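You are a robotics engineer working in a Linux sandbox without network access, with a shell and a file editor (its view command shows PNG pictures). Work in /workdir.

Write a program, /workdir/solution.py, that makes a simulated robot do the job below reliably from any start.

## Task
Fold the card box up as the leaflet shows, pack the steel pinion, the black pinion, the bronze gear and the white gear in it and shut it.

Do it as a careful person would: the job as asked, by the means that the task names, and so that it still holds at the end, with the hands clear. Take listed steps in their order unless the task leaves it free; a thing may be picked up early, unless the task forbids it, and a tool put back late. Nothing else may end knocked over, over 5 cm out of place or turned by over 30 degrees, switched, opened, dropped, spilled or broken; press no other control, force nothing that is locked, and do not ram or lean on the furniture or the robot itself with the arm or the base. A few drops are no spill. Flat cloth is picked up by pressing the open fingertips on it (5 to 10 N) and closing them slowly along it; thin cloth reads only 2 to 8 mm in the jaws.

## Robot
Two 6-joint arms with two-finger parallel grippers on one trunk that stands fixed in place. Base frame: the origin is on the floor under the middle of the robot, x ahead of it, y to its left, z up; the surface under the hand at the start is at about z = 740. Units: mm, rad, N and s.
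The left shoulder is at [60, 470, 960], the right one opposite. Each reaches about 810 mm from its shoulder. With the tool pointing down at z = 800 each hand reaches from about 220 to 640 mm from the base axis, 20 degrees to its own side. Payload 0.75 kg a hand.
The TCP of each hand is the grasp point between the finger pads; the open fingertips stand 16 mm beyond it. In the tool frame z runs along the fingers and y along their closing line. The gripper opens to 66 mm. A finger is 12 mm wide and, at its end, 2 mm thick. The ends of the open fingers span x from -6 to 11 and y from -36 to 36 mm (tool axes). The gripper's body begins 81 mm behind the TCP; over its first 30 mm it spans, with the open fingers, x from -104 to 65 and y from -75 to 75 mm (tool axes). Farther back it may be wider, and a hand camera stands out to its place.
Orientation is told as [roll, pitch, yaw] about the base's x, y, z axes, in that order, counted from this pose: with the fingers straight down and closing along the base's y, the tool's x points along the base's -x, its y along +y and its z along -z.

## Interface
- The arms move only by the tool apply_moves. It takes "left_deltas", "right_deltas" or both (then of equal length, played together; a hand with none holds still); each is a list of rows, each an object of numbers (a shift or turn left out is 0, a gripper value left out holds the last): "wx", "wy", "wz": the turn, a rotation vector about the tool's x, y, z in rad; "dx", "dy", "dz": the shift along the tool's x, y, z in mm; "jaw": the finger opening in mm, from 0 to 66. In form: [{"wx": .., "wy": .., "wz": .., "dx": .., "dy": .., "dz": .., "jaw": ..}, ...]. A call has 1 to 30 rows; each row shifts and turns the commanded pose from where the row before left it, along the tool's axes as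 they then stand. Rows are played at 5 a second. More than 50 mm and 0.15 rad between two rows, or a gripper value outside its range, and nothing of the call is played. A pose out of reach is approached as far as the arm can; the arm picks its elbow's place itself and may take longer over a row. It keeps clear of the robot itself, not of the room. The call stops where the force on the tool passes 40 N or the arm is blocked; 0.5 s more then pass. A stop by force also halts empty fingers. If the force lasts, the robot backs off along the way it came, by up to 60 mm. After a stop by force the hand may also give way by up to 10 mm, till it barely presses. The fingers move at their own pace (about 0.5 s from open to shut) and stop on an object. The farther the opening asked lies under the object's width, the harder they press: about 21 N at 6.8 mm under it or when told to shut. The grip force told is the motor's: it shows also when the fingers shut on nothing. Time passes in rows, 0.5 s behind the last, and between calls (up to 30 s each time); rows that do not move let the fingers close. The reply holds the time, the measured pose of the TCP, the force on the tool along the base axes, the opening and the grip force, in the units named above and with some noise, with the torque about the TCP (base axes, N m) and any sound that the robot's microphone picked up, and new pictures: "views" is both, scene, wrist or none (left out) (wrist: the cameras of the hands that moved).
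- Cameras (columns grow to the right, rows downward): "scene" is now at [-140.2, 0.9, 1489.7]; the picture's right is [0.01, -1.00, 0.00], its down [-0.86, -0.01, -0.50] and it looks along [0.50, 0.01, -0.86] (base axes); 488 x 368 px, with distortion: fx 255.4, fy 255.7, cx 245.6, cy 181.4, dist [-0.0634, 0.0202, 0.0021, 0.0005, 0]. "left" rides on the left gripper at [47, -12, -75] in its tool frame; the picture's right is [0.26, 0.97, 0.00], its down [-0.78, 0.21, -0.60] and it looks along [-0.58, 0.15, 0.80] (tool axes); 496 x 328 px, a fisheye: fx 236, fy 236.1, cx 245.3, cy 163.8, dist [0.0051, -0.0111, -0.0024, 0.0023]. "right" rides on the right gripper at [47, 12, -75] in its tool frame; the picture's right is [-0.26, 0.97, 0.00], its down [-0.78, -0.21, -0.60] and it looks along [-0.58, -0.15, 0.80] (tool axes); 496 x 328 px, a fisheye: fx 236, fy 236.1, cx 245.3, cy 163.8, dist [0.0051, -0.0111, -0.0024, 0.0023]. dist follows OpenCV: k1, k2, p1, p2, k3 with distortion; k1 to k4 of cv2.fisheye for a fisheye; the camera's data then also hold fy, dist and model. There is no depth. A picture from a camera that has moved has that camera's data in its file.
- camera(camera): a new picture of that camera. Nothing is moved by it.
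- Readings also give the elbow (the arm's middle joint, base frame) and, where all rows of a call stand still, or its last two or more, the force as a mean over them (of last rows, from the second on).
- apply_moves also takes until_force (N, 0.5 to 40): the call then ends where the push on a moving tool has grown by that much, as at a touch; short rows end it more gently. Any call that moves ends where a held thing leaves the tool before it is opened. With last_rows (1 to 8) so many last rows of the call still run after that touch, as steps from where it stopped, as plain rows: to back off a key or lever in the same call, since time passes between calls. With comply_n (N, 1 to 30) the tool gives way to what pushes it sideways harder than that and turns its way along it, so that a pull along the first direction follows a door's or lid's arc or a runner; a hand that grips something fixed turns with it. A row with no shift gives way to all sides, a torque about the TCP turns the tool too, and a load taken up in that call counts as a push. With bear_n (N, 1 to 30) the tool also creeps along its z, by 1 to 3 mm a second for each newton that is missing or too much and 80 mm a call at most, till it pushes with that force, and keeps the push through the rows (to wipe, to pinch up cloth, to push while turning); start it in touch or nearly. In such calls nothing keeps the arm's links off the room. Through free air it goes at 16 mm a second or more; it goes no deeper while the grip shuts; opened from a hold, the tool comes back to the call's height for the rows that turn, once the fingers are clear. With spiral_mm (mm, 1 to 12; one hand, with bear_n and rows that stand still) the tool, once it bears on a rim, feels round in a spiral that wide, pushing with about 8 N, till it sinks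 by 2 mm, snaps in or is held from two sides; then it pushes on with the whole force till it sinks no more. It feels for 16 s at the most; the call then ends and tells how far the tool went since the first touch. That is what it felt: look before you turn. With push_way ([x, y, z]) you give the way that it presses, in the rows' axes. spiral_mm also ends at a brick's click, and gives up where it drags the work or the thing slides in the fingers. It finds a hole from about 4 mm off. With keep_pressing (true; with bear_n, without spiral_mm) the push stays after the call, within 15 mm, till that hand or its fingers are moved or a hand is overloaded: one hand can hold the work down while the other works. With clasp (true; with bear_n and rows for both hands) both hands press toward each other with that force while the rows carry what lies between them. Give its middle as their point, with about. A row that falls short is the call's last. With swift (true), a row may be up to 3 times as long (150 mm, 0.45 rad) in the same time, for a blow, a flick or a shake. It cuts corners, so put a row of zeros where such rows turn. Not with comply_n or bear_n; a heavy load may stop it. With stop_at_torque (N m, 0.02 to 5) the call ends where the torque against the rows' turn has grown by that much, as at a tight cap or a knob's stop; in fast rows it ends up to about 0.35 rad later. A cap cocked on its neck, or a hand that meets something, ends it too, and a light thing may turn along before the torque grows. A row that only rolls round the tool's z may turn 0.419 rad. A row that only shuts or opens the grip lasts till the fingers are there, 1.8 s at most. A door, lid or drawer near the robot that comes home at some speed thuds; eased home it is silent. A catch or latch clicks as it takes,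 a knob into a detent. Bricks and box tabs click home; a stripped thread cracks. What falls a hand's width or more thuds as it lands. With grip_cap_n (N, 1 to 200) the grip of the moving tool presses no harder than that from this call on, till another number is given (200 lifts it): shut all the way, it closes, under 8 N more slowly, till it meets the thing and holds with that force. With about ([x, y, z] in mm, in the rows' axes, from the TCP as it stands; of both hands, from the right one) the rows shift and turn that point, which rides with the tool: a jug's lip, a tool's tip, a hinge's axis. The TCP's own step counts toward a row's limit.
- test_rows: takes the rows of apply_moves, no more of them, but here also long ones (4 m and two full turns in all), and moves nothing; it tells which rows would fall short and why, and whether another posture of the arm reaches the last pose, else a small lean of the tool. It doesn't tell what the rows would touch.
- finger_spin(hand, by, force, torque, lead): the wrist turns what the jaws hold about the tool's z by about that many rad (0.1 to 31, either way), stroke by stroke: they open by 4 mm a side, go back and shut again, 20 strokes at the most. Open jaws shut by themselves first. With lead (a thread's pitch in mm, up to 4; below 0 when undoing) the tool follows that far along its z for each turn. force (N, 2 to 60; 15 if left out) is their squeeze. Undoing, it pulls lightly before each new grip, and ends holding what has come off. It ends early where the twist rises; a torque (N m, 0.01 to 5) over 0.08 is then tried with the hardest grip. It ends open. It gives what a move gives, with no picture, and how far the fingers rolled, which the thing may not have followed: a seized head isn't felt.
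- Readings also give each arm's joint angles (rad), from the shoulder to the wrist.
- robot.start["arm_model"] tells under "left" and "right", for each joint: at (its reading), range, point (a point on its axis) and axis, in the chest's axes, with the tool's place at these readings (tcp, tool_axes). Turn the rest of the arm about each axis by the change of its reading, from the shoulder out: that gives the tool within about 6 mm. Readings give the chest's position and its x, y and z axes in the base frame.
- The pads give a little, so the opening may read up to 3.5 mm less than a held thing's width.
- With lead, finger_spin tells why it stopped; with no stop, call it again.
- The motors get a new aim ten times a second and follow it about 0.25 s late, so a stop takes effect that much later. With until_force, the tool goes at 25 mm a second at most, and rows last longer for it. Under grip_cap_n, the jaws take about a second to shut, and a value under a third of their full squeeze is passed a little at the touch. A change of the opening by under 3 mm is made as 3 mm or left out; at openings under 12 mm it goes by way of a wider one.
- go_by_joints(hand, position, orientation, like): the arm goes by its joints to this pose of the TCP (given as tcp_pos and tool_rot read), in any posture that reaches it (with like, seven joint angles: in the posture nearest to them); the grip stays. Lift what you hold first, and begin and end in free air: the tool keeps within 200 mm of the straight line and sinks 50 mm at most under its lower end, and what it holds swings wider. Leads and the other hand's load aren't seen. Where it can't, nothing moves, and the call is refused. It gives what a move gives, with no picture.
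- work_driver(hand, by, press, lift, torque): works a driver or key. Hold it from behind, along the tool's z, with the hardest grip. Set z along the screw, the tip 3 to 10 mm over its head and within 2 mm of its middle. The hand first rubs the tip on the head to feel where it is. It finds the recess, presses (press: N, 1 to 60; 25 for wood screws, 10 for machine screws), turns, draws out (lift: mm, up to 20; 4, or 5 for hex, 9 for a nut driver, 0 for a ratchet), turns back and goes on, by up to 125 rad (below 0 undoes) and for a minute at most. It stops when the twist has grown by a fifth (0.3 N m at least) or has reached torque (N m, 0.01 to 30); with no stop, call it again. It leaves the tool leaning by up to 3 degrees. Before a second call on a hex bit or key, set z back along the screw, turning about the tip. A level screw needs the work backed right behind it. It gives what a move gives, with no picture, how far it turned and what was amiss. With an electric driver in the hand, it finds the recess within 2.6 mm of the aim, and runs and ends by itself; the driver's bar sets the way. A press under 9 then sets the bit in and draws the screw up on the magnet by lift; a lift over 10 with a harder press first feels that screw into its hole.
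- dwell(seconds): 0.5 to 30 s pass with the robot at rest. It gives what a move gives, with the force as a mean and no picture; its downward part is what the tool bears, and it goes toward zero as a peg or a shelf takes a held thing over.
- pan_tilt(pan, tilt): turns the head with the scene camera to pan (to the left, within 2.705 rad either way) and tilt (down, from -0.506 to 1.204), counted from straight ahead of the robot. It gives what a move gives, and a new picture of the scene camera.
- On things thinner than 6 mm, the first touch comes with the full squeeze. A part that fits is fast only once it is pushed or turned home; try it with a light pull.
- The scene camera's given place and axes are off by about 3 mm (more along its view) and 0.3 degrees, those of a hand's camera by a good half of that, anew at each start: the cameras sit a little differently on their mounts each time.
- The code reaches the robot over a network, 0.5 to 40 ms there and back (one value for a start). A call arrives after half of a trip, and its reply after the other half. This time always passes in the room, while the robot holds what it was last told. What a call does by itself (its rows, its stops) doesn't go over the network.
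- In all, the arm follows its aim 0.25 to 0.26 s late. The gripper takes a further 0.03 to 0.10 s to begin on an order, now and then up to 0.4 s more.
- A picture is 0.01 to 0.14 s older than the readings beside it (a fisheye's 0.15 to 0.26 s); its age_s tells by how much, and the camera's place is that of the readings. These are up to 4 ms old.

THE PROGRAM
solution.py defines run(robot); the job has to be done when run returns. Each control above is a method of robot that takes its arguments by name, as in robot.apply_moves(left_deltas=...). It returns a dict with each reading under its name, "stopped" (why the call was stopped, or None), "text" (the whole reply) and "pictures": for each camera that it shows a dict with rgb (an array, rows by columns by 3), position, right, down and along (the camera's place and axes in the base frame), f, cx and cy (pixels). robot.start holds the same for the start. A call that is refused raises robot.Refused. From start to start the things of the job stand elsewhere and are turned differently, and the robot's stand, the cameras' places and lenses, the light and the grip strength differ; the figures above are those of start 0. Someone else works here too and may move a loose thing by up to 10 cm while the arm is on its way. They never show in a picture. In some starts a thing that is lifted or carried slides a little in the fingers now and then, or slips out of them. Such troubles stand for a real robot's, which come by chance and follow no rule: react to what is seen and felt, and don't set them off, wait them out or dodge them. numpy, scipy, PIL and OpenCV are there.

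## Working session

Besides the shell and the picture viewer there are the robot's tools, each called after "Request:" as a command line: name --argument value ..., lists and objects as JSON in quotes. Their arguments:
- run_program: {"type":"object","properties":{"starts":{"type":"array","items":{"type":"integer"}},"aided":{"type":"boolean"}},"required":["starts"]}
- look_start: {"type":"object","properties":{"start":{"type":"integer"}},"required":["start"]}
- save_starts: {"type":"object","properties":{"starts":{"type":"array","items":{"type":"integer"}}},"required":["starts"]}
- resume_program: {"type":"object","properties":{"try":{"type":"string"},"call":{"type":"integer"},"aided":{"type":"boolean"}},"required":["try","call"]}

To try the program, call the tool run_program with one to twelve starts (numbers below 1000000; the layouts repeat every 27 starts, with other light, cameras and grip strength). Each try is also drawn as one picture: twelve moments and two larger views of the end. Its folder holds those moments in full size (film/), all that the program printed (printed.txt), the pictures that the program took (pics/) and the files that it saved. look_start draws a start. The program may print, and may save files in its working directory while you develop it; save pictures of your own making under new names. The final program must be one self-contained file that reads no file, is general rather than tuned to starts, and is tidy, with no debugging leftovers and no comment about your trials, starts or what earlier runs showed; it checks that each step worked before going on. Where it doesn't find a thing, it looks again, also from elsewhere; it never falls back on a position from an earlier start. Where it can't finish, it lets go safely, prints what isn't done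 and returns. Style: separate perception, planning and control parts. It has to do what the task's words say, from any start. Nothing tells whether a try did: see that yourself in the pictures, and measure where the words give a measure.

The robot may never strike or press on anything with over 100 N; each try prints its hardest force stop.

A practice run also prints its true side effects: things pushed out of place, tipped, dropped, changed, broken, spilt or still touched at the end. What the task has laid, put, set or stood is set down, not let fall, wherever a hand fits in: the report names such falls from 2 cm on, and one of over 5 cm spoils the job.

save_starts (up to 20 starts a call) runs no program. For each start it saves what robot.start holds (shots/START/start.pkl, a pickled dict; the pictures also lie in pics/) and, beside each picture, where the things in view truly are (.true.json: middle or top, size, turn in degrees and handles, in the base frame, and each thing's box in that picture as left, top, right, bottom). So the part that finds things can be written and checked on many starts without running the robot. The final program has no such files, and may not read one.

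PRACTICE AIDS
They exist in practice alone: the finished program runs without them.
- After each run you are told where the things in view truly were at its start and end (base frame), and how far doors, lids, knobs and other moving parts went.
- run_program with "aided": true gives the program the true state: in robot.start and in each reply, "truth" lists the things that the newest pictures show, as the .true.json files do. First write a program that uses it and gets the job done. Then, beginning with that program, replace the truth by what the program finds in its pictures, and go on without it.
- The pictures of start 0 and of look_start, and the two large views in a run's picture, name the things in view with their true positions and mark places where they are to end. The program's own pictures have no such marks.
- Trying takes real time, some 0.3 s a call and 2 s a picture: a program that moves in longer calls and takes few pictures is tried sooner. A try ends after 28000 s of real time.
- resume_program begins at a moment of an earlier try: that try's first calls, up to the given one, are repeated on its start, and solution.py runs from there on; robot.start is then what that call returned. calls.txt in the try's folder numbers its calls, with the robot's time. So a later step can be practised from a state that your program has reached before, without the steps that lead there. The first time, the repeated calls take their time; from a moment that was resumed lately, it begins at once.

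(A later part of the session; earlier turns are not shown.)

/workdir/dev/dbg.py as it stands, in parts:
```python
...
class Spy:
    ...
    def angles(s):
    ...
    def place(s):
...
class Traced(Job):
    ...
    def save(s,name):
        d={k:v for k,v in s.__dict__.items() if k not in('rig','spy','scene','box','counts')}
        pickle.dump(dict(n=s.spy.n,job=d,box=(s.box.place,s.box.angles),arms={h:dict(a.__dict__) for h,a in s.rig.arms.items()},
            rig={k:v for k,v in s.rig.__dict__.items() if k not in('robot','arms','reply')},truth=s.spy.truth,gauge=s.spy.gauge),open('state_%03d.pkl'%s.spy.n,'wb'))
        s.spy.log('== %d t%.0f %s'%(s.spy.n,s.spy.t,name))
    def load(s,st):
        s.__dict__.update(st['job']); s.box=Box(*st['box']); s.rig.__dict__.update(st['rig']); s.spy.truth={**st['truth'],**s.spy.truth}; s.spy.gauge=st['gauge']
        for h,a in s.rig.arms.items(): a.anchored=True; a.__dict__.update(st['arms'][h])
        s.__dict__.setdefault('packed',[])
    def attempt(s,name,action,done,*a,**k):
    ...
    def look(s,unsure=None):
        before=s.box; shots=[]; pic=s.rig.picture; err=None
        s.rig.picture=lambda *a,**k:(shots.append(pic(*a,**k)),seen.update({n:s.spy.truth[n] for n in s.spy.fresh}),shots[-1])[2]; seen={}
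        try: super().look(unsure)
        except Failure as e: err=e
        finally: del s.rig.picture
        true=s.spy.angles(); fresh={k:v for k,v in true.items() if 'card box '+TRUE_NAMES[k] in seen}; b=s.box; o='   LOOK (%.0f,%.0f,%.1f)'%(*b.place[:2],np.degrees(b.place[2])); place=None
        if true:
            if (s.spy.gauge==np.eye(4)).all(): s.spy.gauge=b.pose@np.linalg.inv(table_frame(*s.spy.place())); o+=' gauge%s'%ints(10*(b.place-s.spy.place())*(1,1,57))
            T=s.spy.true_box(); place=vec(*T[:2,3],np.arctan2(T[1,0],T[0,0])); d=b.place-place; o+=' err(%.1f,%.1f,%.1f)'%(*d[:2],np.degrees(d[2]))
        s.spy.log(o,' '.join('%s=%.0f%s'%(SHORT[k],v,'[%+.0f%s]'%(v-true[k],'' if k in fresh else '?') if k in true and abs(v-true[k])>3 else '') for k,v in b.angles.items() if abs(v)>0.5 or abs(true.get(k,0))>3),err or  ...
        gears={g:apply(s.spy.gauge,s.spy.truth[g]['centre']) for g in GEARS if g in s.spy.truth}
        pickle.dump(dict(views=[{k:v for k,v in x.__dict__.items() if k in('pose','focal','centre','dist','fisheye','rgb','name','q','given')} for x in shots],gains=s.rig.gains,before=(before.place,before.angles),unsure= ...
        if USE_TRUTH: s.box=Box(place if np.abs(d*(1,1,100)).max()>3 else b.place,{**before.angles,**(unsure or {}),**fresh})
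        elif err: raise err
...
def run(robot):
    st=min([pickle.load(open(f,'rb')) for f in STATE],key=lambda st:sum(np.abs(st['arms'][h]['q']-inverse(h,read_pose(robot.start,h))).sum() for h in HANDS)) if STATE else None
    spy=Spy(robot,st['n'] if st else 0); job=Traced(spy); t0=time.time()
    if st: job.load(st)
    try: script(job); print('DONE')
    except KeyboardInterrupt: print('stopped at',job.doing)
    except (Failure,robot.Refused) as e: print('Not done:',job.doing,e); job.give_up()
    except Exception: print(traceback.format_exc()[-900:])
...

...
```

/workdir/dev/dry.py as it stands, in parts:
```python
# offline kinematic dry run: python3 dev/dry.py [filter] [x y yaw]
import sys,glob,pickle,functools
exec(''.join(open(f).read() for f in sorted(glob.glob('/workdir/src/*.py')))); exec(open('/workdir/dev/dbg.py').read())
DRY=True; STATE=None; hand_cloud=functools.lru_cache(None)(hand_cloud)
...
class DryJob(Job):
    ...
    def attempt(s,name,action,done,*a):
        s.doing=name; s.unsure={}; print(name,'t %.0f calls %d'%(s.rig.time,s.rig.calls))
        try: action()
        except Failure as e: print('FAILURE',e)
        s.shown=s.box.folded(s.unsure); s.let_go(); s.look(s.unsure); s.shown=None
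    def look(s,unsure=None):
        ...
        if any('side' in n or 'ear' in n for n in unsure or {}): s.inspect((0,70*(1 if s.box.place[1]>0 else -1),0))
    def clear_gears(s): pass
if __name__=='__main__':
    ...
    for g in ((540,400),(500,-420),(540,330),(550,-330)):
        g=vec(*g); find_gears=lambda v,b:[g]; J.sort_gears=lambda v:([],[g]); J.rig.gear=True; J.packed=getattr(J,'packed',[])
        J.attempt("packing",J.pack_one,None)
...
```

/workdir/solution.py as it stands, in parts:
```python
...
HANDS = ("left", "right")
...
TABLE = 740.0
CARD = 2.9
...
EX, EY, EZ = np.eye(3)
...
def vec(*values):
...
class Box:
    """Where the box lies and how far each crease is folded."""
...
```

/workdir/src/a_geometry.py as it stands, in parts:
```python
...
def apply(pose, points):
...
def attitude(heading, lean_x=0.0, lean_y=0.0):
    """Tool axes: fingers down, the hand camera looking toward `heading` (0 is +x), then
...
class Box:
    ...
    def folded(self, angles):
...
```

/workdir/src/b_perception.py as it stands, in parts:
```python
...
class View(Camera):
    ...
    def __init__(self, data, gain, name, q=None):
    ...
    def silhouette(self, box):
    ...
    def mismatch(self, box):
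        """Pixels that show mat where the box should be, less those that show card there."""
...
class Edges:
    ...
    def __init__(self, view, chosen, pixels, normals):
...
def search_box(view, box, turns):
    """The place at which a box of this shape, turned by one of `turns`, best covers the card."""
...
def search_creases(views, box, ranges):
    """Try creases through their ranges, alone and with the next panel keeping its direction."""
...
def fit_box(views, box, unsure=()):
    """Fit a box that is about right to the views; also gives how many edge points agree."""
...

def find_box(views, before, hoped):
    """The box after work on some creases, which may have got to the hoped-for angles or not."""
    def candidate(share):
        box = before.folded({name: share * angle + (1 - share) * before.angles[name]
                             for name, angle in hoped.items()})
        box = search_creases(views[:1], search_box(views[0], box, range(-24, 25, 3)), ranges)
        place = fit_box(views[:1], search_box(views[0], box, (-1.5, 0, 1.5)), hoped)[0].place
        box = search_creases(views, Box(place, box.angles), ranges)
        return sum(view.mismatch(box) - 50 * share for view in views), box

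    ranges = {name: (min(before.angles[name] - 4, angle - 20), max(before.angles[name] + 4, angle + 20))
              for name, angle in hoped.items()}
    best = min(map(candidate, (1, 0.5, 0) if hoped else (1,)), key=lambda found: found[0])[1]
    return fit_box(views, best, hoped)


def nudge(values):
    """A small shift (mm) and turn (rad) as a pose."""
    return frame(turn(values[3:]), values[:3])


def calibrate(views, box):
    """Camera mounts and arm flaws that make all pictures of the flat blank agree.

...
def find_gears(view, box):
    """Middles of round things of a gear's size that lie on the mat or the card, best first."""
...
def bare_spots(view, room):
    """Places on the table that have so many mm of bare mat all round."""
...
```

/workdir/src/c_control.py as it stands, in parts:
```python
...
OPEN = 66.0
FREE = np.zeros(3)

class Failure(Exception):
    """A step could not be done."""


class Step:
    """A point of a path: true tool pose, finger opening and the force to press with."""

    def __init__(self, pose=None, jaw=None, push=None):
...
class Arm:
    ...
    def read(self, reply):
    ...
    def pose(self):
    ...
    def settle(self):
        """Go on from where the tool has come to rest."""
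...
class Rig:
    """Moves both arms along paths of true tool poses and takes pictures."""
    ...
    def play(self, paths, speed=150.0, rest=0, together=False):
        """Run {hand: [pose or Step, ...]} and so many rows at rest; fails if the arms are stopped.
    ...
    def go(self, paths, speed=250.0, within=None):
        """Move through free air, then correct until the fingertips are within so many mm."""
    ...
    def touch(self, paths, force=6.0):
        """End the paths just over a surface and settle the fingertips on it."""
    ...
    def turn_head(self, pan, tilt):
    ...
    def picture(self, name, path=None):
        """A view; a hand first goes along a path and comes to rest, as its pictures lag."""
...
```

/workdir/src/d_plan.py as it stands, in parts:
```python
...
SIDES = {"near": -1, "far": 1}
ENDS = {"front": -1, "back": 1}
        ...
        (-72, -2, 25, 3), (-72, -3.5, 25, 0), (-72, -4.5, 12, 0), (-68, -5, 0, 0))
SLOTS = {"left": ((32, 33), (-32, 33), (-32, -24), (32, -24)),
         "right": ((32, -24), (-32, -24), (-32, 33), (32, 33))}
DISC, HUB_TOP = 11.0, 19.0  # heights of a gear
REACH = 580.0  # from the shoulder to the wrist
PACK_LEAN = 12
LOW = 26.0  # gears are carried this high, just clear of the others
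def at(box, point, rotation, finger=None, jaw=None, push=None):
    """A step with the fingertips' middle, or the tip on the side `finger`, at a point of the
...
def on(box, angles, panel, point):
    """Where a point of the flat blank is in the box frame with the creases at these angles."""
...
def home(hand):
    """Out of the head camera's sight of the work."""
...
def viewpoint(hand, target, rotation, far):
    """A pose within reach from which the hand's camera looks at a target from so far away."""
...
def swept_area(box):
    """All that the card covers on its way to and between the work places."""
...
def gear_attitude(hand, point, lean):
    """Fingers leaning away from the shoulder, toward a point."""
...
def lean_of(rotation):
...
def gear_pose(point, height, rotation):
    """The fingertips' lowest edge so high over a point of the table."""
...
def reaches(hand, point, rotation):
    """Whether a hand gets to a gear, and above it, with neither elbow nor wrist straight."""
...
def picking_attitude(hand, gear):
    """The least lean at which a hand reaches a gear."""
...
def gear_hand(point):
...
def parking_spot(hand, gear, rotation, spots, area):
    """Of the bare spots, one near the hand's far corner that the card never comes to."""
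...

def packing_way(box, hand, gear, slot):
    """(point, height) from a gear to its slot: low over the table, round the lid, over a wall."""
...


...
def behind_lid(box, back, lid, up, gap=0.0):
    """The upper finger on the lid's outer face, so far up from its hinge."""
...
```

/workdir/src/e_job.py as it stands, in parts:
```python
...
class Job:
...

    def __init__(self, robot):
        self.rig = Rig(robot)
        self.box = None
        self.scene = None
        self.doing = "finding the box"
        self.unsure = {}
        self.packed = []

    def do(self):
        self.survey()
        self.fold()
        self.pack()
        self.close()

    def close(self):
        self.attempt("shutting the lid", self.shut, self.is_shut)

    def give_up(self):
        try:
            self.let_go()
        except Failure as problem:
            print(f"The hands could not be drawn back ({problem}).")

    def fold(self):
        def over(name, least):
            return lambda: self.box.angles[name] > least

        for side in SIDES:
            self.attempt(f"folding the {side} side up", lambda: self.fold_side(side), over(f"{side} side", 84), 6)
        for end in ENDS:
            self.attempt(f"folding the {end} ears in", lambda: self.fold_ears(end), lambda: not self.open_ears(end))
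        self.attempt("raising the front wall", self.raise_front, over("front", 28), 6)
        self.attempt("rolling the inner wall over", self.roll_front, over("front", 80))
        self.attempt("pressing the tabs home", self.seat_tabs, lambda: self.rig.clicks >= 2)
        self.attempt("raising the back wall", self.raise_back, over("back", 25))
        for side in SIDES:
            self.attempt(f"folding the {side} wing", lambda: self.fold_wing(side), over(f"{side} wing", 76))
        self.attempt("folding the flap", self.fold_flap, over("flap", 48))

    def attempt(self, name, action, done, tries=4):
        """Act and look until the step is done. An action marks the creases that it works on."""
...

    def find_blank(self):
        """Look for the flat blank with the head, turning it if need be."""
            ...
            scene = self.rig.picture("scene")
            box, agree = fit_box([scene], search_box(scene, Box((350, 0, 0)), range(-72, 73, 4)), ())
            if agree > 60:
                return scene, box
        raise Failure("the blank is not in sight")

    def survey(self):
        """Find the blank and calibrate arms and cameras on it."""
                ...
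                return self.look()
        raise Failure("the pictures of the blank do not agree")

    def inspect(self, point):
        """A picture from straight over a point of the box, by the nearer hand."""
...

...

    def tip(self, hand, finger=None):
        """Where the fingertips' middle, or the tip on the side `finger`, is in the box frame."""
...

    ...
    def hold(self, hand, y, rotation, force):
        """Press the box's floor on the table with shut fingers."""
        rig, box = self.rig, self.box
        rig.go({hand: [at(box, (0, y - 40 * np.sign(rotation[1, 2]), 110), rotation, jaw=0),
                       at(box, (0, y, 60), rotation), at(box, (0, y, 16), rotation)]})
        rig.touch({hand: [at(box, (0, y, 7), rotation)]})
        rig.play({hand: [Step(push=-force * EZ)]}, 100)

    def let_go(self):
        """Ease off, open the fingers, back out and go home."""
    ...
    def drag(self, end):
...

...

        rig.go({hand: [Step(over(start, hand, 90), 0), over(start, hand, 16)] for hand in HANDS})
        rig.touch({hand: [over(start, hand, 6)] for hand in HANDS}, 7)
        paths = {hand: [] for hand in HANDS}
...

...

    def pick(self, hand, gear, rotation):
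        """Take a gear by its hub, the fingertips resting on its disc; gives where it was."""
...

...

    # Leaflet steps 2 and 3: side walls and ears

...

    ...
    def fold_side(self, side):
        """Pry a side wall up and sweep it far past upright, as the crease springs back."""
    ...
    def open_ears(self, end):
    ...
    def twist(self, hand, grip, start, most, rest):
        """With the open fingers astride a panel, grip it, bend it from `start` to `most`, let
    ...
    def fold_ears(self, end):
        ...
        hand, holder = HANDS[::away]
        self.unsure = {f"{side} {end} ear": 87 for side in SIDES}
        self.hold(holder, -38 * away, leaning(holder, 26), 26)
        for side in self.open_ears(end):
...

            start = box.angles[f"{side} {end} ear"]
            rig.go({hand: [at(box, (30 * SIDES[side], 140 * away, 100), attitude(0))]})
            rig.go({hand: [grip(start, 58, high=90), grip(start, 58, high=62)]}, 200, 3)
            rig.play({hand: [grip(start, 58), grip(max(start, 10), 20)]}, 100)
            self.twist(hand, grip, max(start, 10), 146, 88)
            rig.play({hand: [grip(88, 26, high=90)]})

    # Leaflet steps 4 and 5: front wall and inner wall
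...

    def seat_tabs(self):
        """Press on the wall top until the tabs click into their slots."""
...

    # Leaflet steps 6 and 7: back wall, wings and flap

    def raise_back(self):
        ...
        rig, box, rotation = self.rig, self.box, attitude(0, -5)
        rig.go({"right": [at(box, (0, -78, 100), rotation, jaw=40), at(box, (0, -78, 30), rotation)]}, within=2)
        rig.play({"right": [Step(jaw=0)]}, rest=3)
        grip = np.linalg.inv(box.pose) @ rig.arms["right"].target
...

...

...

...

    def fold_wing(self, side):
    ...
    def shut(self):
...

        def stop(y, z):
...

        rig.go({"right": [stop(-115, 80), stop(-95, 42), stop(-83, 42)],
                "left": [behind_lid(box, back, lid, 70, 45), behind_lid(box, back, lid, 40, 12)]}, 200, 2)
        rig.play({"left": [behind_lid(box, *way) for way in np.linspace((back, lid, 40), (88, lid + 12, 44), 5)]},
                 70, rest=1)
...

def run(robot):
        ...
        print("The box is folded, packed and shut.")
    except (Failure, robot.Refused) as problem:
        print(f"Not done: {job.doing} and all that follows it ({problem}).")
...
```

View /workdir/tmp/a.png

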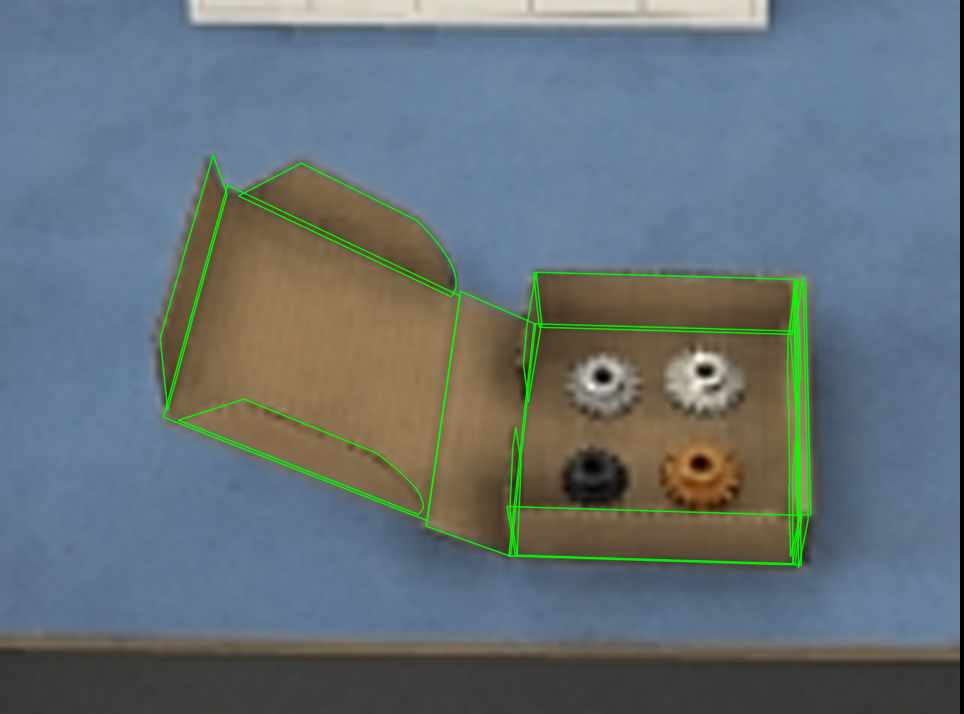

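```bash
cd /workdir; grep -n "no longer there\|no gear is in" runs/05[5-9]*/log.txt runs/06*/log.txt | cut -c1-200; for r in 057_start20 057_start11 057_start5 058_start20 058_start5 061_start20 061_start5 061_start11; do echo == $r; grep -E "(st|bl|br|wh)\(" runs/$r/log.txt | grep -v "carry\|^#1 " | cut -c1-200 | head -5; done
```

```text
runs/055_start0/log.txt:62:!!  no gear is in the fingers
runs/055_start0/log.txt:78:!!  no gear is in the fingers
runs/055_start0/log.txt:110:!!  no gear is in the fingers
runs/055_start0/log.txt:123:!!  no gear is in the fingers
runs/055_start0/log.txt:136:!!  no gear is in the fingers
runs/055_start0/log.txt:149:!!  no gear is in the fingers
runs/055_start0/log.txt:165:!!  no gear is in the fingers
runs/055_start0/log.txt:177:!!  no gear is in the fingers
runs/055_start0/log.txt:191:!!  no gear is in the fingers
runs/055_start0/log.txt:207:!!  no gear is in the fingers
runs/055_start0/log.txt:222:!!  no gear is in the fingers
runs/055_start0/log.txt:263:!!  no gear is in the fingers
runs/055_start0/log.txt:328:!!  no gear is in the fingers
runs/055_start0/log.txt:354:!!  no gear is in the fingers
runs/055_start0/log.txt:370:!!  no gear is in the fingers
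runs/055_start0/log.txt:427:!!  no gear is in the fingers
runs/055_start0/log.txt:673:!!  the gear is no longer there
runs/055_start0/log.txt:681:!!  the gear is no longer there
runs/055_start0/log.txt:689:!!  the gear is no longer there
runs/055_start0/log.txt:697:!!  the gear is no longer there
runs/055_start0/log.txt:705:!!  the gear is no longer there
runs/055_start0/log.txt:713:!!  the gear is no longer there
runs/055_start0/log.txt:721:!!  the gear is no longer there
runs/055_start0/log.txt:729:!!  the gear is no longer there
runs/055_start0/log.txt:737:!!  the gear is no longer there
runs/055_start0/log.txt:745:!!  the gear is no longer there
runs/055_start0/log.txt:753:!!  the gear is no longer there
runs/055_start0/log.txt:761:!!  the gear is no longer there
runs/055_start0/log.txt:773:!!  the gear is no longer there
runs/055_start0/log.txt:781:!!  the gear is no longer there
runs/055_start0/log.txt:789:!!  the gear is no longer there
runs/055_start0/log.txt:797:!!  the gear is no longer there
runs/055_start0/log.txt:805:!!  the gear is no longer there
runs/055_start0/log.txt:813:!!  the gear is no longer there
runs/055_start0/log.txt:821:!!  the gear is no longer there
runs/055_start0/log.txt:829:!!  the gear is no longer there
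runs/055_start0/log.txt:837:!!  the gear is no longer there
runs/055_start0/log.txt:845:!!  the gear is no longer there
runs/055_start0/log.txt:853:!!  the gear is no longer there
runs/055_start0/log.txt:861:!!  the gear is no longer there
runs/057_start0/log.txt:54:!!  the gear is no longer there
runs/057_start20/log.txt:79:!!  no gear is in the fingers
runs/058_start0/log.txt:92:!!  no gear is in the fingers
runs/058_start0/log.txt:531:!!  no gear is in sight
runs/058_start0/log.txt:535:!!  no gear is in sight
runs/058_start0/log.txt:539:!!  no gear is in sight
runs/058_start0/log.txt:543:!!  no gear is in sight
runs/058_start5/log.txt:70:!!  the gear is no longer there
== 057_start20
#68 pick:1108<park:1134  R(198,-41,16) e(2,-3,-1) F(-1,-1,3) j56 wh(515,-206,749,0) 
#116 pick:1111<park:1134  R(172,61,13) e(1,1,0) F(-14,-15,5) j23 br(506,-19,750,0) 
== 057_start11
== 057_start5
#102 let_go:1064<clear_gears:1146  L(-258,562,172) e(1,1,2) F(9,1,-1) j66 bl(574,-1,749,0) 
#110 pick:1111<park:1134  L(209,193,13) e(2,0,0) F(-5,6,6) j28 bl(576,-3,750,0) 
#120 pick:1111<park:1134  R(208,198,14) e(0,2,0) F(-6,-5,3) j23 bl(578,-2,750,0) 
#122 let_go:1064<clear_gears:1146  R(153,-394,172) e(1,0,2) F(8,-1,-2) j66 bl(574,-6,749,0) 
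#129 pick:1111<park:1134  R(208,195,15) e(-1,2,0) F(-10,-8,4) j23 bl(576,-5,750,1) 
== 058_start20
#55 pick:1129<park:1152  L(165,270,12) e(0,-1,1) F(-5,4,-5) j23 st(496,196,751,0) 
#87 pick:1129<park:1152  L(164,167,13) e(1,-1,2) F(-3,1,-0) j23 bl(499,92,751,0) 
== 058_start5
#54 pick:1129<park:1152  R(275,29,12) e(-1,1,0) F(11,5,-4) j23 wh(573,-182,750,0) 
#63 pick:1121<park:1152  L(114,294,76) e(-4,-2,1) F(-15,11,0) j66 st(609,116,750,0) 
#75 pick:1129<park:1152  L(196,315,16) e(1,0,4) F(-9,6,-4) j23 st(610,116,753,0) 
#90 pick:1129<park:1152  R(248,115,19) e(1,2,5) F(-13,-8,-2) j23 br(580,-95,755,0) 
== 061_start20
#57 pick:1142<park:1165  L(163,269,12) e(-1,-2,1) F(-4,4,-0) j23 st(494,194,750,0) 
#76 pick:1142<park:1165  R(198,-39,15) e(1,1,3) F(10,9,-3) j23 wh(536,-116,752,1) 
#115 pick:1142<park:1165  R(171,53,13) e(1,-1,1) F(13,12,-6) j23 br(508,-25,750,0) 
== 061_start5
#106 pick:1142<park:1165  L(208,191,22) e(2,-1,7) F(6,-4,-4) j23 bl(575,-5,756,0) 
== 061_start11
#71 pick:1142<park:1165  L(172,223,13) e(0,0,1) F(-5,4,-4) j23 bl(473,148,751,0) 
```

```bash
cd /workdir; cat dev/e13.py; cat runs/053_start0/printed.txt | cut -c1-220 | head -70
```

```text
HIDE={n for n in PANELS if 'side' in n or 'ear' in n or n in('front','rim','inner')}
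G=[]
def flap(F,upto=110):
    rig=F.rig; box=F.box; a0=box.angles
    def grip(phi,jaw,d=24):
        b=box.folded({'flap':phi,'back':a0['back']-np.interp(phi,(40,upto),(0,9)),'lid':a0['lid']-np.interp(phi,(40,upto),(0,7))}); P=b.panel_frames()['flap']
        lam=np.radians(np.interp(phi,(20,upto),(0,25)))
        z=-P[:3,:3]@(EY*np.cos(lam)-EX*np.sin(lam)); y=P[:3,2]*-1
        st=at(box,apply(P,(0,287.4+d,1.45)),np.array([np.cross(y,z),y,z]).T,jaw=jaw)
        if DRY: G.append((phi,round(min(v.min() for k,v in panel_gap(b,apply(st.pose,hand_cloud(4))).items() if k!='flap'))))
        return st
    p0=a0['flap']
    rig.go({'left':[grip(p0+15,50,85),grip(p0,50)]},within=3); F.note('near')
    rig.play({'left':[Step(jaw=0)]},rest=3); rig.picture('scene'); F.note('grip','left')
    for b0,b1 in ((p0,50),(50,upto)):
        rig.play({'left':[grip(a,0) for a in np.linspace(b0,b1,7)[1:]]},150,rest=1); rig.picture('scene'); F.note('twist','left')
    rig.wait(6)
    rig.play({'left':[grip(a,0) for a in np.linspace(upto,64,5)[1:]]},200)
    rig.play({'left':[grip(64,30),grip(64,30),grip(64,30,85)]},150)
    rig.go({'left':[at(box,(0,300,230),attitude(0,-5,-30)),at(box,(0,330,170),attitude(0,-5,-40))]})
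    F.look({'flap':65}); F.note('flap'); F.mark('flap')

def behind(box,b,l,s,jaw,gap=0,lean=42,push=FREE):
    L=box.folded({'back':b,'lid':l}).panel_frames()['lid']
    return at(box,apply(L,(0,134.6+s,-gap)),attitude(0,-5,-lean),-EY,jaw,push)
def crease(F):
    rig=F.rig; box=F.box; b0,l0=box.angles['back'],box.angles['lid']
    rig.go({'left':[behind(box,b0,l0,200,10,55,55),behind(box,b0,l0,115,10,35,55)]},within=4); F.look(); F.note('behind')
    for ps in (((b0,l0,115,10,0,55),(55,16,115,10,0,50),(68,24,115,10,0,45)),((72,42,115,10,0,40),)):
        rig.play({'left':[behind(box,*p) for p in ps]},120,rest=1); F.look({'back':ps[-1][0],'lid':ps[-1][1]}); F.note('push','left',-EY)
    rig.wait(5)
    rig.play({'left':[behind(box,60,32,115,10,0,45),behind(box,46,24,115,10,10,50),behind(box,46,24,115,10,70,50)]},150)
    h=leaning('right',26)
    rig.play({'right':[Step(push=FREE),at(box,(0,-20,80),h),at(box,(0,-130,100),attitude(-45,-5,35))]},150); rig.wait(1); F.look({'back':46,'lid':24}); F.note('creased'); F.mark('creased')
def shut(F):
    rig=F.rig; box=F.box; b0,l0=box.angles['back'],box.angles['lid']
    stop=attitude(0,-5,45)
    rig.go({'right':[at(box,(0,-115,80),stop,EY,0),at(box,(0,-95,42),stop,EY,0),at(box,(0,-83,42),stop,EY,0)],'left':[behind(box,b0,l0,70,56,45,60),behind(box,b0,l0,40,56,12,60)]},within=2); F.look(); F.note('ready','left',-EY)
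    def corner(l,s=45,r=40,push=FREE):
        P=box.folded({'back':90,'lid':l}).panel_frames()
        I=apply(P['lid'],(0,134.6+s,0)); O=apply(P['back'],(0,81.5+r,0)); c=I-O
        return at(box,I,attitude(0,-5,-np.degrees(np.arctan2(c[2],-c[1]))),-EY,np.linalg.norm(c),push)
    rig.play({'left':[behind(box,b,l0+(b-b0)*12/(90-b0),40+(b-b0)*4/(90-b0),56,0,60) for b in np.linspace(b0,88,5)]},70,rest=1); F.look({'back':90,'lid':l0+12}); F.note('up','left',-EY)
    for l in (max(l0+13,40),50,57,64):
        rig.play({'left':[corner(l,push=-8*EY)],'right':[Step(push=7*EY)]},40,rest=1); F.look({'lid':l}); F.note('lower','left',-EY)
    rig.play({'left':[Step(push=FREE)],'right':[Step(push=FREE),at(box,(0,-125,70),stop,EY,0)]},100); F.look(); F.note('unstop','left',-EY)
    F.mark('lowered')
    box=F.box
    def straddle(l,phi,gap=0,s=116,d=28):
        P=box.folded({'back':90,'lid':l,'flap':phi}).panel_frames()
        I=apply(P['lid'],(0,134.6+s,-gap)); O=apply(P['flap'],(0,287.4+d,-gap)); c=I-O
        return at(box,I,attitude(0,-5,np.degrees(np.arctan2(c[2],c[1]))),EY,min(OPEN,np.linalg.norm(c)))
    rig.go({'right':[at(box,(0,-120,170),attitude(0,-5,10)),straddle(64,60,25),straddle(64,60,6)]},within=3); F.look(); F.note('over','right',EY)
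    for ps in (((66,65),),((66,80),(67,95),(68,110)),((73,110),(77,108))):
        rig.play({'right':[straddle(*p) for p in ps]},40,rest=2); F.look({'lid':ps[-1][0],'flap':ps[-1][1]}); rig.picture('right'); F.note('tuck','right',EY)
    F.mark('tucked')
    top=lambda l,lean,jaw,push=FREE: at(box,apply(box.folded({'back':90,'lid':l}).panel_frames()['lid'],(0,134.6+116,0)),attitude(0,-5,lean),EY,jaw,push)
    rig.play({'right':[top(77,22,56),top(77,4,56),top(78,4,10),top(90,4,10,-15*EZ)]},40,rest=2); F.look({'lid':90,'flap':90}); F.note('pressed','right',EY)
    rig.wait(6)
    rig.go({'left':[frame(position=(0,60,50))@rig.arms['left'].target]}); F.release('right',80); F.look(); F.note('free'); rig.wait(20); F.look(); F.note('later'); F.mark('shut')

def script(F):
    rig=F.rig
    if DRY:
        F.look({**{n:90 for n in HIDE},'back':36,'lid':7,'flap':61,'near wing':85,'far wing':85},(372,14,0))
        rig.go({'right':[at(F.box,(0,10,3),leaning('right',26),jaw=0)],'left':[at(F.box,(0,330,170),attitude(0,0,-40))]}); rig.log=[]
    crease(F); shut(F)
#294 behind  box(373,19,741|-1.0 t0) ~Bk=39 Lid=7 Fl=61 ~fW=85
#296 push L[  1 100 166] e[1 2 0] F[-8  6  1] j10 box(373,19,741|-1.1 t0) Bk=76 Lid=13 Fl=61 fW=85
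#298 push L[  3  56 157] e[ 3  3 -0] F[-9  9  2] j10 box(373,19,741|-1.1 t0) Bk=90 Lid=16 Fl=61 fW=85
#303 creased  box(373,18,741|-1.1 t0) Bk=42 Lid=8 Fl=61 fW=85
== state creased at call 303
#307 ready L[ -1 154  59] e[-0 -0  0] F[-4  2 -3] j56 box(374,21,741|-1.1 t0) Bk=44 Lid=8 ~Fl=61 fW=85
#309 up L[-1 74 97] e[2 3 0] F[-8  6  5] j56 box(375,17,741|-1.8 t0) Bk=90 Lid=13 ~Fl=61 fW=85
#311 lower L[-2 52 92] e[-1 -1  3] F[-9 11  6] j56 box(373,18,743|-1.8 t1) Bk=90 Lid=40 ~Fl=61 fW=85
#313 lower L[-2 46 88] e[-1 -2  3] F[ 1  5 -5] j56 box(373,17,742|-1.8 t0) Bk=90 Lid=49 Fl=61 ~fW=85
#315 lower L[-2 43 84] e[-1 -2  4] F[-0  5 -5] j56 box(373,17,742|-2.1 t0) Bk=90 Lid=54 Fl=61 ~fW=85
#317 lower L[-1 40 79] e[-1 -2  4] F[-0  6 -4] j54 box(373,17,741|-2.1 t0) Bk=90 Lid=61 Fl=61 ~fW=85
#319 unstop L[-1 41 80] e[-0 -1  4] F[ 1 -0 -6] j53 box(373,17,741|-2.1 t0) Bk=90 Lid=60 Fl=61 ~fW=85
== state lowered at call 319
#321 over R[ -2 -21 115] e[-0 -2  2] F[2 3 4] j66 box(374,17,741|-2.4 t0) Bk=90 Lid=61 Fl=61 fW=87
#324 tuck R[ -2 -25 102] e[-0 -2 -1] F[10 11 -1] j56 box(374,16,741|-2.0 t0) Bk=90 Lid=68 Fl=63 fW=87
#327 tuck R[ -2 -32  97] e[ 1 -6 -2] F[11  8 -2] j40 box(376,18,742|-2.4 t0) Bk=90 Lid=73 Fl=96 fW=87
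#330 tuck R[ -1 -35  91] e[ 3 -2  9] F[ 2 -0  5] j40 box(377,19,742|-2.5 t0) Bk=89 Lid=75 Fl=97 fW=87
== state tucked at call 330
#332 pressed R[ -8 -37  53] e[-2 -3 -3] F[ 6 10 20] j9 box(379,16,741|-1.7 t0) Bk=88 Lid=95 Fl=85 ~fW=87
#336 free  box(378,15,741|-1.4 t0) Bk=88 Lid=95 Fl=85 fW=88
#338 later  box(378,15,741|-1.4 t0) Bk=88 Lid=95 Fl=85 fW=88
== state shut at call 338
#341 end  box(378,15,741|-1.4 t0) Bk=88 Lid=95 Fl=85 ~fW=88
== state end at call 341
```

```bash
cd /workdir; python3 - <<'E'
p='src/b_perception.py'; s=open(p).read()
old=s[s.index("def find_box(views, before, hoped):"):s.index("def nudge(values):")]
new='''def find_box(views, before, hoped):
    """The box after work on some creases: they got to the hoped-for angles, sprang back or stayed."""
    def candidate(angles, bonus):
        box = search_box(views[0], before.folded(angles), range(-24, 25, 3))
        box = search_box(views[0], search_creases(views[:1], box, ranges), (-1.5, 0, 1.5))
        box = search_creases(views, Box(fit_box(views[:1], box, hoped)[0].place, box.angles), ranges)
        return sum(view.mismatch(box) - bonus for view in views), box

    ranges = {name: (min(before.angles[name] - 4, angle - 20, angle / 2), max(before.angles[name] + 4, angle + 20))
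              for name, angle in hoped.items()}
    found = [candidate(hoped, 50)]
    if hoped:
        found += [candidate({name: 0.55 * angle for name, angle in hoped.items()}, 20), candidate({}, 0)]
    return fit_box(views, min(found, key=lambda result: result[0])[1], hoped)


def is_there(view, box):
    """Whether a picture, in which the arms may hide much, shows hardly any mat where the box should be."""
    kinds = view.kind[cv2.erode(view.silhouette(box), np.ones((5, 5))) > 0]
    return (kinds < 0).sum() < 40 + 0.04 * (kinds > 0).sum()


'''
s=s.replace(old,new)
open(p,'w').write(s)

p='src/c_control.py'; s=open(p).read()
s=s.replace('''class Failure(Exception):
    """A step could not be done."""
''','''class Failure(Exception):
    """A try at a step went wrong."""


class Hopeless(Exception):
    """There is no use in trying again."""
''')
open(p,'w').write(s)

p='src/d_plan.py'; s=open(p).read()
s=s.replace('''DISC, HUB_TOP = 11.0, 19.0  # heights of a gear
''','''GEAR_COUNT = 4
DISC = 11.0  # how thick a gear is beside its hub
''')
s=s.replace('''def packing_way(box''','''def free_slot(slots, taken):
    """The first slot that has room for a gear, or else the roomiest."""
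    return max(slots, key=lambda slot: min([50, *(np.linalg.norm(slot - other) for other in taken)]))


def packing_way(box''')
s=s.replace('''SLOTS = {"left": ((32, 33), (-32, 33), (-32, -24), (32, -24)),
         "right": ((32, -24), (-32, -24), (-32, 33), (32, 33))}''','''SLOTS = {"left": vec((32, 33), (-32, 33), (-32, -24), (32, -24)),
         "right": vec((32, -24), (-32, -24), (-32, 33), (32, 33))}''')
open(p,'w').write(s)

p='src/e_job.py'; s=open(p).read()
def rep(a,b,new):
    global s
    s=s.replace(s[s.index(a):s.index(b)],new)
rep("    def __init__(self, robot):","    def find_blank(self):",'''    def __init__(self, robot):
        self.rig = Rig(robot)
        self.box = None
        self.scene = None
        self.doing = "finding the box"
        self.unsure = {}
        self.presses = 0
        self.packed = []
        self.fallen = []

    def do(self):
        self.survey()
        self.fold()
        self.pack()
        self.close()

    def fold(self):
        for side in SIDES:
            self.attempt(f"folding the {side} side up", lambda: self.fold_side(side), self.over(f"{side} side", 84), 6)
        for end in ENDS:
            self.attempt(f"folding the {end} ears in", lambda: self.fold_ears(end), lambda: not self.open_ears(end))
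        self.attempt("raising the front wall", self.raise_front, self.over("front", 28), 6)
        self.attempt("locking the front wall", self.lock_front, self.is_locked)
        self.attempt("raising the back wall", self.raise_back, self.over("back", 25))
        for side in SIDES:
            self.attempt(f"folding the {side} wing", lambda: self.fold_wing(side), self.over(f"{side} wing", 76))
        self.attempt("folding the flap", self.fold_flap, self.over("flap", 48))

    def pack(self):
        self.attempt("packing the gears", self.pack_one, lambda: len(self.packed) == GEAR_COUNT, 14)

    def close(self):
        self.attempt("shutting the lid", self.shut, self.is_shut)

    def give_up(self):
        try:
            self.let_go()
        except Failure as problem:
            print(f"The hands could not be drawn back ({problem}).")

    def over(self, crease, least):
        return lambda: self.box.angles[crease] > least

    def attempt(self, name, action, done, tries=4):
        """Act and look until the step is done. An action marks the creases that it works on."""
        outer, self.doing = self.doing, name
        for _ in range(tries):
            if done():
                break
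            try:
                action()
            except Failure as problem:
                print(f"{name}: {problem}")
            self.let_go()
            self.look(self.unsure)
            self.unsure = {}
        if not done():
            raise Hopeless("it did not work in several tries")
        self.doing = outer

    # Looking

''')
s=s.replace('raise Failure("the blank is not in sight")','raise Hopeless("the blank is not in sight")').replace('raise Failure("the pictures of the blank do not agree")','raise Hopeless("the pictures of the blank do not agree")')
s=s.replace("range(-72, 73, 4)), ())","range(-72, 73, 4)))")
rep("    def inspect(self, point):","    def tip(self, hand",'''    def inspect(self, point, lean=-22, far=300):
        """A picture of a point of the box frame by the nearer hand, from above or, with the
        fingers leaning forward, from the robot's side."""
        target = apply(self.box.pose, point)
        hand = gear_hand(target)
        view = self.rig.picture(hand, [viewpoint(hand, target, attitude(0, lean), far)])
        self.rig.go({hand: [home(hand)]}, 300)
        return view

    def look(self, hoped=None):
        """Update the box; `hoped` gives the angles hoped for at the creases just worked on."""
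        hoped, before = hoped or {}, self.box
        for pan in (None, 0.4, -0.4):
            if pan:
                self.rig.turn_head(pan, 0.95)
            self.scene = self.rig.picture("scene")
            box, agree = find_box([self.scene], before, hoped)
            if agree > 60:
                break
        else:
            raise Hopeless("the box is not to be seen")
        self.box = box
        if any("side" in name or "ear" in name for name in hoped):
            closer = self.inspect((0, 70 * np.sign(box.place[1]), 0))
        elif max(hoped.get("front", 0), hoped.get("lid", 0)) > 80:
            closer = self.inspect((60, -80, 50), 25)
        else:
            return
        self.box = find_box([self.scene, closer], Box(box.place, before.angles), hoped)[0]

    def approach(self, paths, speed=250.0):
        """Go near the box and make sure that nobody has moved it meanwhile."""
        self.rig.go(paths, speed)
        if not is_there(self.rig.picture("scene"), self.box):
            raise Failure("the box has been moved")

''')
s=s.replace('''        rig.go({hand: [at(box, (0, y - 40 * np.sign(rotation[1, 2]), 110), rotation, jaw=0),
                       at(box, (0, y, 60), rotation), at(box, (0, y, 16), rotation)]})
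''','''        self.approach({hand: [at(box, (0, y - 40 * np.sign(rotation[1, 2]), 110), rotation, jaw=0)]})
        rig.go({hand: [at(box, (0, y, 60), rotation), at(box, (0, y, 16), rotation)]})
''')
s=s.replace('''        rig.go({hand: [Step(over(start, hand, 90), 0), over(start, hand, 16)] for hand in HANDS})
''','''        self.approach({hand: [Step(over(start, hand, 90), 0)] for hand in HANDS})
        rig.go({hand: [over(start, hand, 16)] for hand in HANDS})
''')
rep("    def pick(self, hand, gear, rotation):","    # Leaflet steps 2 and 3",'''    def pick(self, hand, gear, rotation, floor=0.0, jaw=56):
        """Take a gear by its hub, the fingertips resting on its disc; gives where it was."""
        def over(height):
            return gear_pose(gear, floor + height, rotation)

        rig = self.rig
        view = rig.picture(hand, [Step(over(75), OPEN)])
        seen = [other for other in find_gears(view, self.box) if np.linalg.norm(other - gear) < 14]
        if not seen:
            raise Failure("the gear is no longer there")
        gear = gear + (seen[0] - gear) * np.interp(lean_of(rotation), (20, 34), (0.6, 0.1))
        rig.go({hand: [Step(over(60), jaw), over(17)]}, 120, 2)
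        rig.play({hand: [Step(jaw=31)]}, rest=1)
        rig.touch({hand: [over(DISC + 1)]}, 4)
        rig.play({hand: [Step(jaw=0, push=-2 * EZ)]}, rest=3)
        if not self.holds_gear(hand):
            raise Failure("no gear is in the fingers")
        rig.arms[hand].settle()
        return gear

    def holds_gear(self, hand):
        return 14 < self.rig.arms[hand].opening < 54

    def put(self, hand, rotation, way, floor):
        """Carry the gear through (point, height of its underside) and set it down at the end."""
        rig, spot = self.rig, way[-1][0]
        path = [Step(gear_pose(point, DISC + height, rotation), push=FREE) for point, height in way]
        rig.go({hand: path + [gear_pose(spot, DISC + floor + 7, rotation)]}, 150, 2)
        if not self.holds_gear(hand):
            raise Failure("the gear has left the fingers")
        rig.touch({hand: [gear_pose(spot, DISC + floor + 1, rotation)]}, 5)
        rig.play({hand: [Step(jaw=rig.arms[hand].opening + 12, push=FREE)]}, rest=3)
        rig.go({hand: [gear_pose(spot, 85, rotation)]}, 150)

    def carry(self, hand, rotation, way, floor=0.0):
        """Put the gear at the end of its way, or back at the start if the arm is stopped."""
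        try:
            self.put(hand, rotation, way, floor)
        except Failure:
            arm = self.rig.arms[hand]
            if self.holds_gear(hand) and arm.jaw == 0:
                gaps = [np.linalg.norm(vec(*point, TABLE + DISC + height) - arm.pose[:3, 3]) for point, height in way]
                self.put(hand, rotation, way[int(np.argmin(gaps))::-1], 0.0)
            raise

    def park(self, gear):
        hand = gear_hand(gear)
        rotation = picking_attitude(hand, gear)
        spot = parking_spot(hand, gear, rotation, bare_spots(self.scene, 44), swept_area(self.box))
        gear = self.pick(hand, gear, rotation)
        self.carry(hand, rotation, [(gear, LOW), (spot, LOW)])

    def clear_gears(self):
        """Set aside the gears that lie in the card's way."""
        def in_the_way():
            area = swept_area(self.box)
            gears = [gear for gear in find_gears(self.scene, self.box) if area.query(gear)[0] < 44
                     or abs(gear[1]) < 300]
            return sorted(gears, key=lambda gear: -abs(gear[1]))

        self.attempt("setting the gears aside", lambda: self.park(in_the_way()[0]), lambda: not in_the_way(), 12)

    def loose_gears(self, views):
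        """The gears in the box that were not set down there, in its frame, and those outside it."""
        inside, outside = [], []
        for view in views:
            for gear in find_gears(view, self.box):
                local = apply(np.linalg.inv(self.box.pose), (*gear, TABLE))[:2]
                if np.abs(local).max() > 80:
                    outside.append(gear)
                elif all(np.linalg.norm(local - other) > 25 for other in self.packed + inside):
                    inside.append(local)
        return inside, outside

    def pack_one(self):
        inside, outside = self.loose_gears([self.scene])
        if not inside and not outside:
            points = ((78, -20, 0), (230, 260, 0), (230, -120, 0), (0, -260, 0))
            inside, outside = self.loose_gears([self.inspect(point, far=390) for point in points])
        if inside:
            return self.reseat(inside[0])
        if not outside:
            raise Failure("no gear is in sight")
        gear = min(outside, key=lambda gear: abs(gear[1]))
        hand = gear_hand(gear)
        rotation = gear_attitude(hand, self.box.place[:2], PACK_LEAN)
        if not reaches(hand, gear, rotation):
            return self.park(gear)
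        slot = free_slot(SLOTS[hand], self.packed)
        gear = self.pick(hand, gear, rotation)
        self.carry(hand, rotation, packing_way(self.box, hand, gear, slot), CARD)
        self.packed.append(slot)

    def reseat(self, local):
        """Set a gear that has slipped into the box properly in a slot, if the fingers have room."""
        tried = sum(np.linalg.norm(local - other) < 25 for other in self.fallen)
        self.fallen.append(local)
        if tried < 2 and np.abs(local - (0, 3)).max() < 43:
            rotation = gear_attitude("right", self.box.place[:2], PACK_LEAN)
            slot = free_slot(sorted(SLOTS["right"], key=lambda slot: np.linalg.norm(slot - local)), self.packed)
            gear, spot = (apply(self.box.pose, (*point, 0))[:2] for point in (local, slot))
            gear = self.pick("right", gear, rotation, CARD, 36)
            self.carry("right", rotation, [(gear, LOW + CARD), (spot, LOW + CARD)], CARD)
            local = slot
        self.packed.append(local)

''')
s=s.replace('''        self.unsure = {f"{side} {end} ear": 87 for side in SIDES}
        self.hold(holder''','''        self.hold(holder''')
s=s.replace('''            start = box.angles[f"{side} {end} ear"]
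''','''            ear = f"{side} {end} ear"
            start, self.unsure[ear] = box.angles[ear], 50
''')
s=s.replace('''            self.twist(hand, grip, max(start, 10), 146, 88)
''','''            self.twist(hand, grip, max(start, 10), 146, 88)
            self.unsure[ear] = 87
''')
rep("    def seat_tabs(self):","    # Leaflet steps 6 and 7",'''    def lock_front(self):
        """Roll the wall over and press on its top until the tabs click into their slots."""
        self.attempt("rolling the inner wall over", self.roll_front, self.over("front", 80))
        rig, box, rotation = self.rig, self.box, attitude(-90, -5, -8)
        self.unsure = {"front": 90, "rim": 90, "inner": 90}
        self.approach({"right": [at(box, (0, -78, 100), rotation, jaw=20)]})
        rig.go({"right": [at(box, (0, -78, 66), rotation)]}, within=2)
        rig.touch({"right": [at(box, (0, -78, 60), rotation)]})
        for force in (12, 18, 24):
            rig.play({"right": [Step(push=-force * EZ)]}, 40, rest=2)
        self.presses += 1

    def is_locked(self):
        return self.presses > 0 and self.rig.clicks >= 2 and self.box.angles["front"] > 80

''')
s=s.replace('''        rig.go({"right": [at(box, (0, -78, 100), rotation, jaw=40), at(box, (0, -78, 30), rotation)]}, within=2)
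''','''        self.approach({"right": [at(box, (0, -78, 100), rotation, jaw=40)]})
        rig.go({"right": [at(box, (0, -78, 30), rotation)]}, within=2)
''')
s=s.replace('''        rig.go({"right": [stop(-115, 80), stop(-95, 42), stop(-83, 42)],
                "left": [behind_lid(box, back, lid, 70, 45), behind_lid(box, back, lid, 40, 12)]}, 200, 2)
''','''        self.approach({"right": [stop(-115, 80)], "left": [behind_lid(box, back, lid, 70, 45)]}, 200)
        rig.go({"right": [stop(-95, 42), stop(-83, 42)], "left": [behind_lid(box, back, lid, 40, 12)]}, 200, 2)
''')
s=s.replace("except (Failure, robot.Refused) as problem:","except (Failure, Hopeless, robot.Refused) as problem:")
open(p,'w').write(s)

p='dev/dbg.py'; s=open(p).read()
s=s.replace("except (Failure,robot.Refused) as e","except (Failure,Hopeless,robot.Refused) as e").replace("        except Failure as e: err=e\n","        except Hopeless as e: err=e\n")
s=s.replace("s.__dict__.setdefault('packed',[])","[s.__dict__.setdefault(k,v) for k,v in (('packed',[]),('fallen',[]),('presses',0))]")
s=s.replace("if k not in('robot','arms','reply')}","if k not in('robot','arms','reply') and not callable(v)}")
open(p,'w').write(s)
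p='dev/dry.py'; s=open(p).read()
s=s.replace('''        s.doing=name; s.unsure={}; print''','''        outer=s.doing; s.doing=name; s.unsure={}; print''').replace("s.look(s.unsure); s.shown=None","s.look(s.unsure); s.shown=None; s.doing=outer")
s=s.replace("    def clear_gears(s): pass","        elif max((unsure or {}).get('front',0),(unsure or {}).get('lid',0))>80: s.inspect((60,-80,50),25)\n    def clear_gears(s): pass\n    def approach(s,p,v=250): s.rig.go(p,v)")
s=s.replace("J.sort_gears=","J.loose_gears=")
open(p,'w').write(s)
E
tail -8 dev/dry.py
```

```text
    for h in HANDS:
        for p in survey_poses(h,J.box): J.rig.go({h:[p]},300)
        J.rig.go({h:[home(h)]},300)
    J.fold()
    for g in ((540,400),(500,-420),(540,330),(550,-330)):
        g=vec(*g); find_gears=lambda v,b:[g]; J.loose_gears=lambda v:([],[g]); J.rig.gear=True; J.packed=getattr(J,'packed',[])
        J.attempt("packing",J.pack_one,None)
    J.rig.gear=False; J.close(); print('t %.0f calls %d'%(J.rig.time,J.rig.calls))
```

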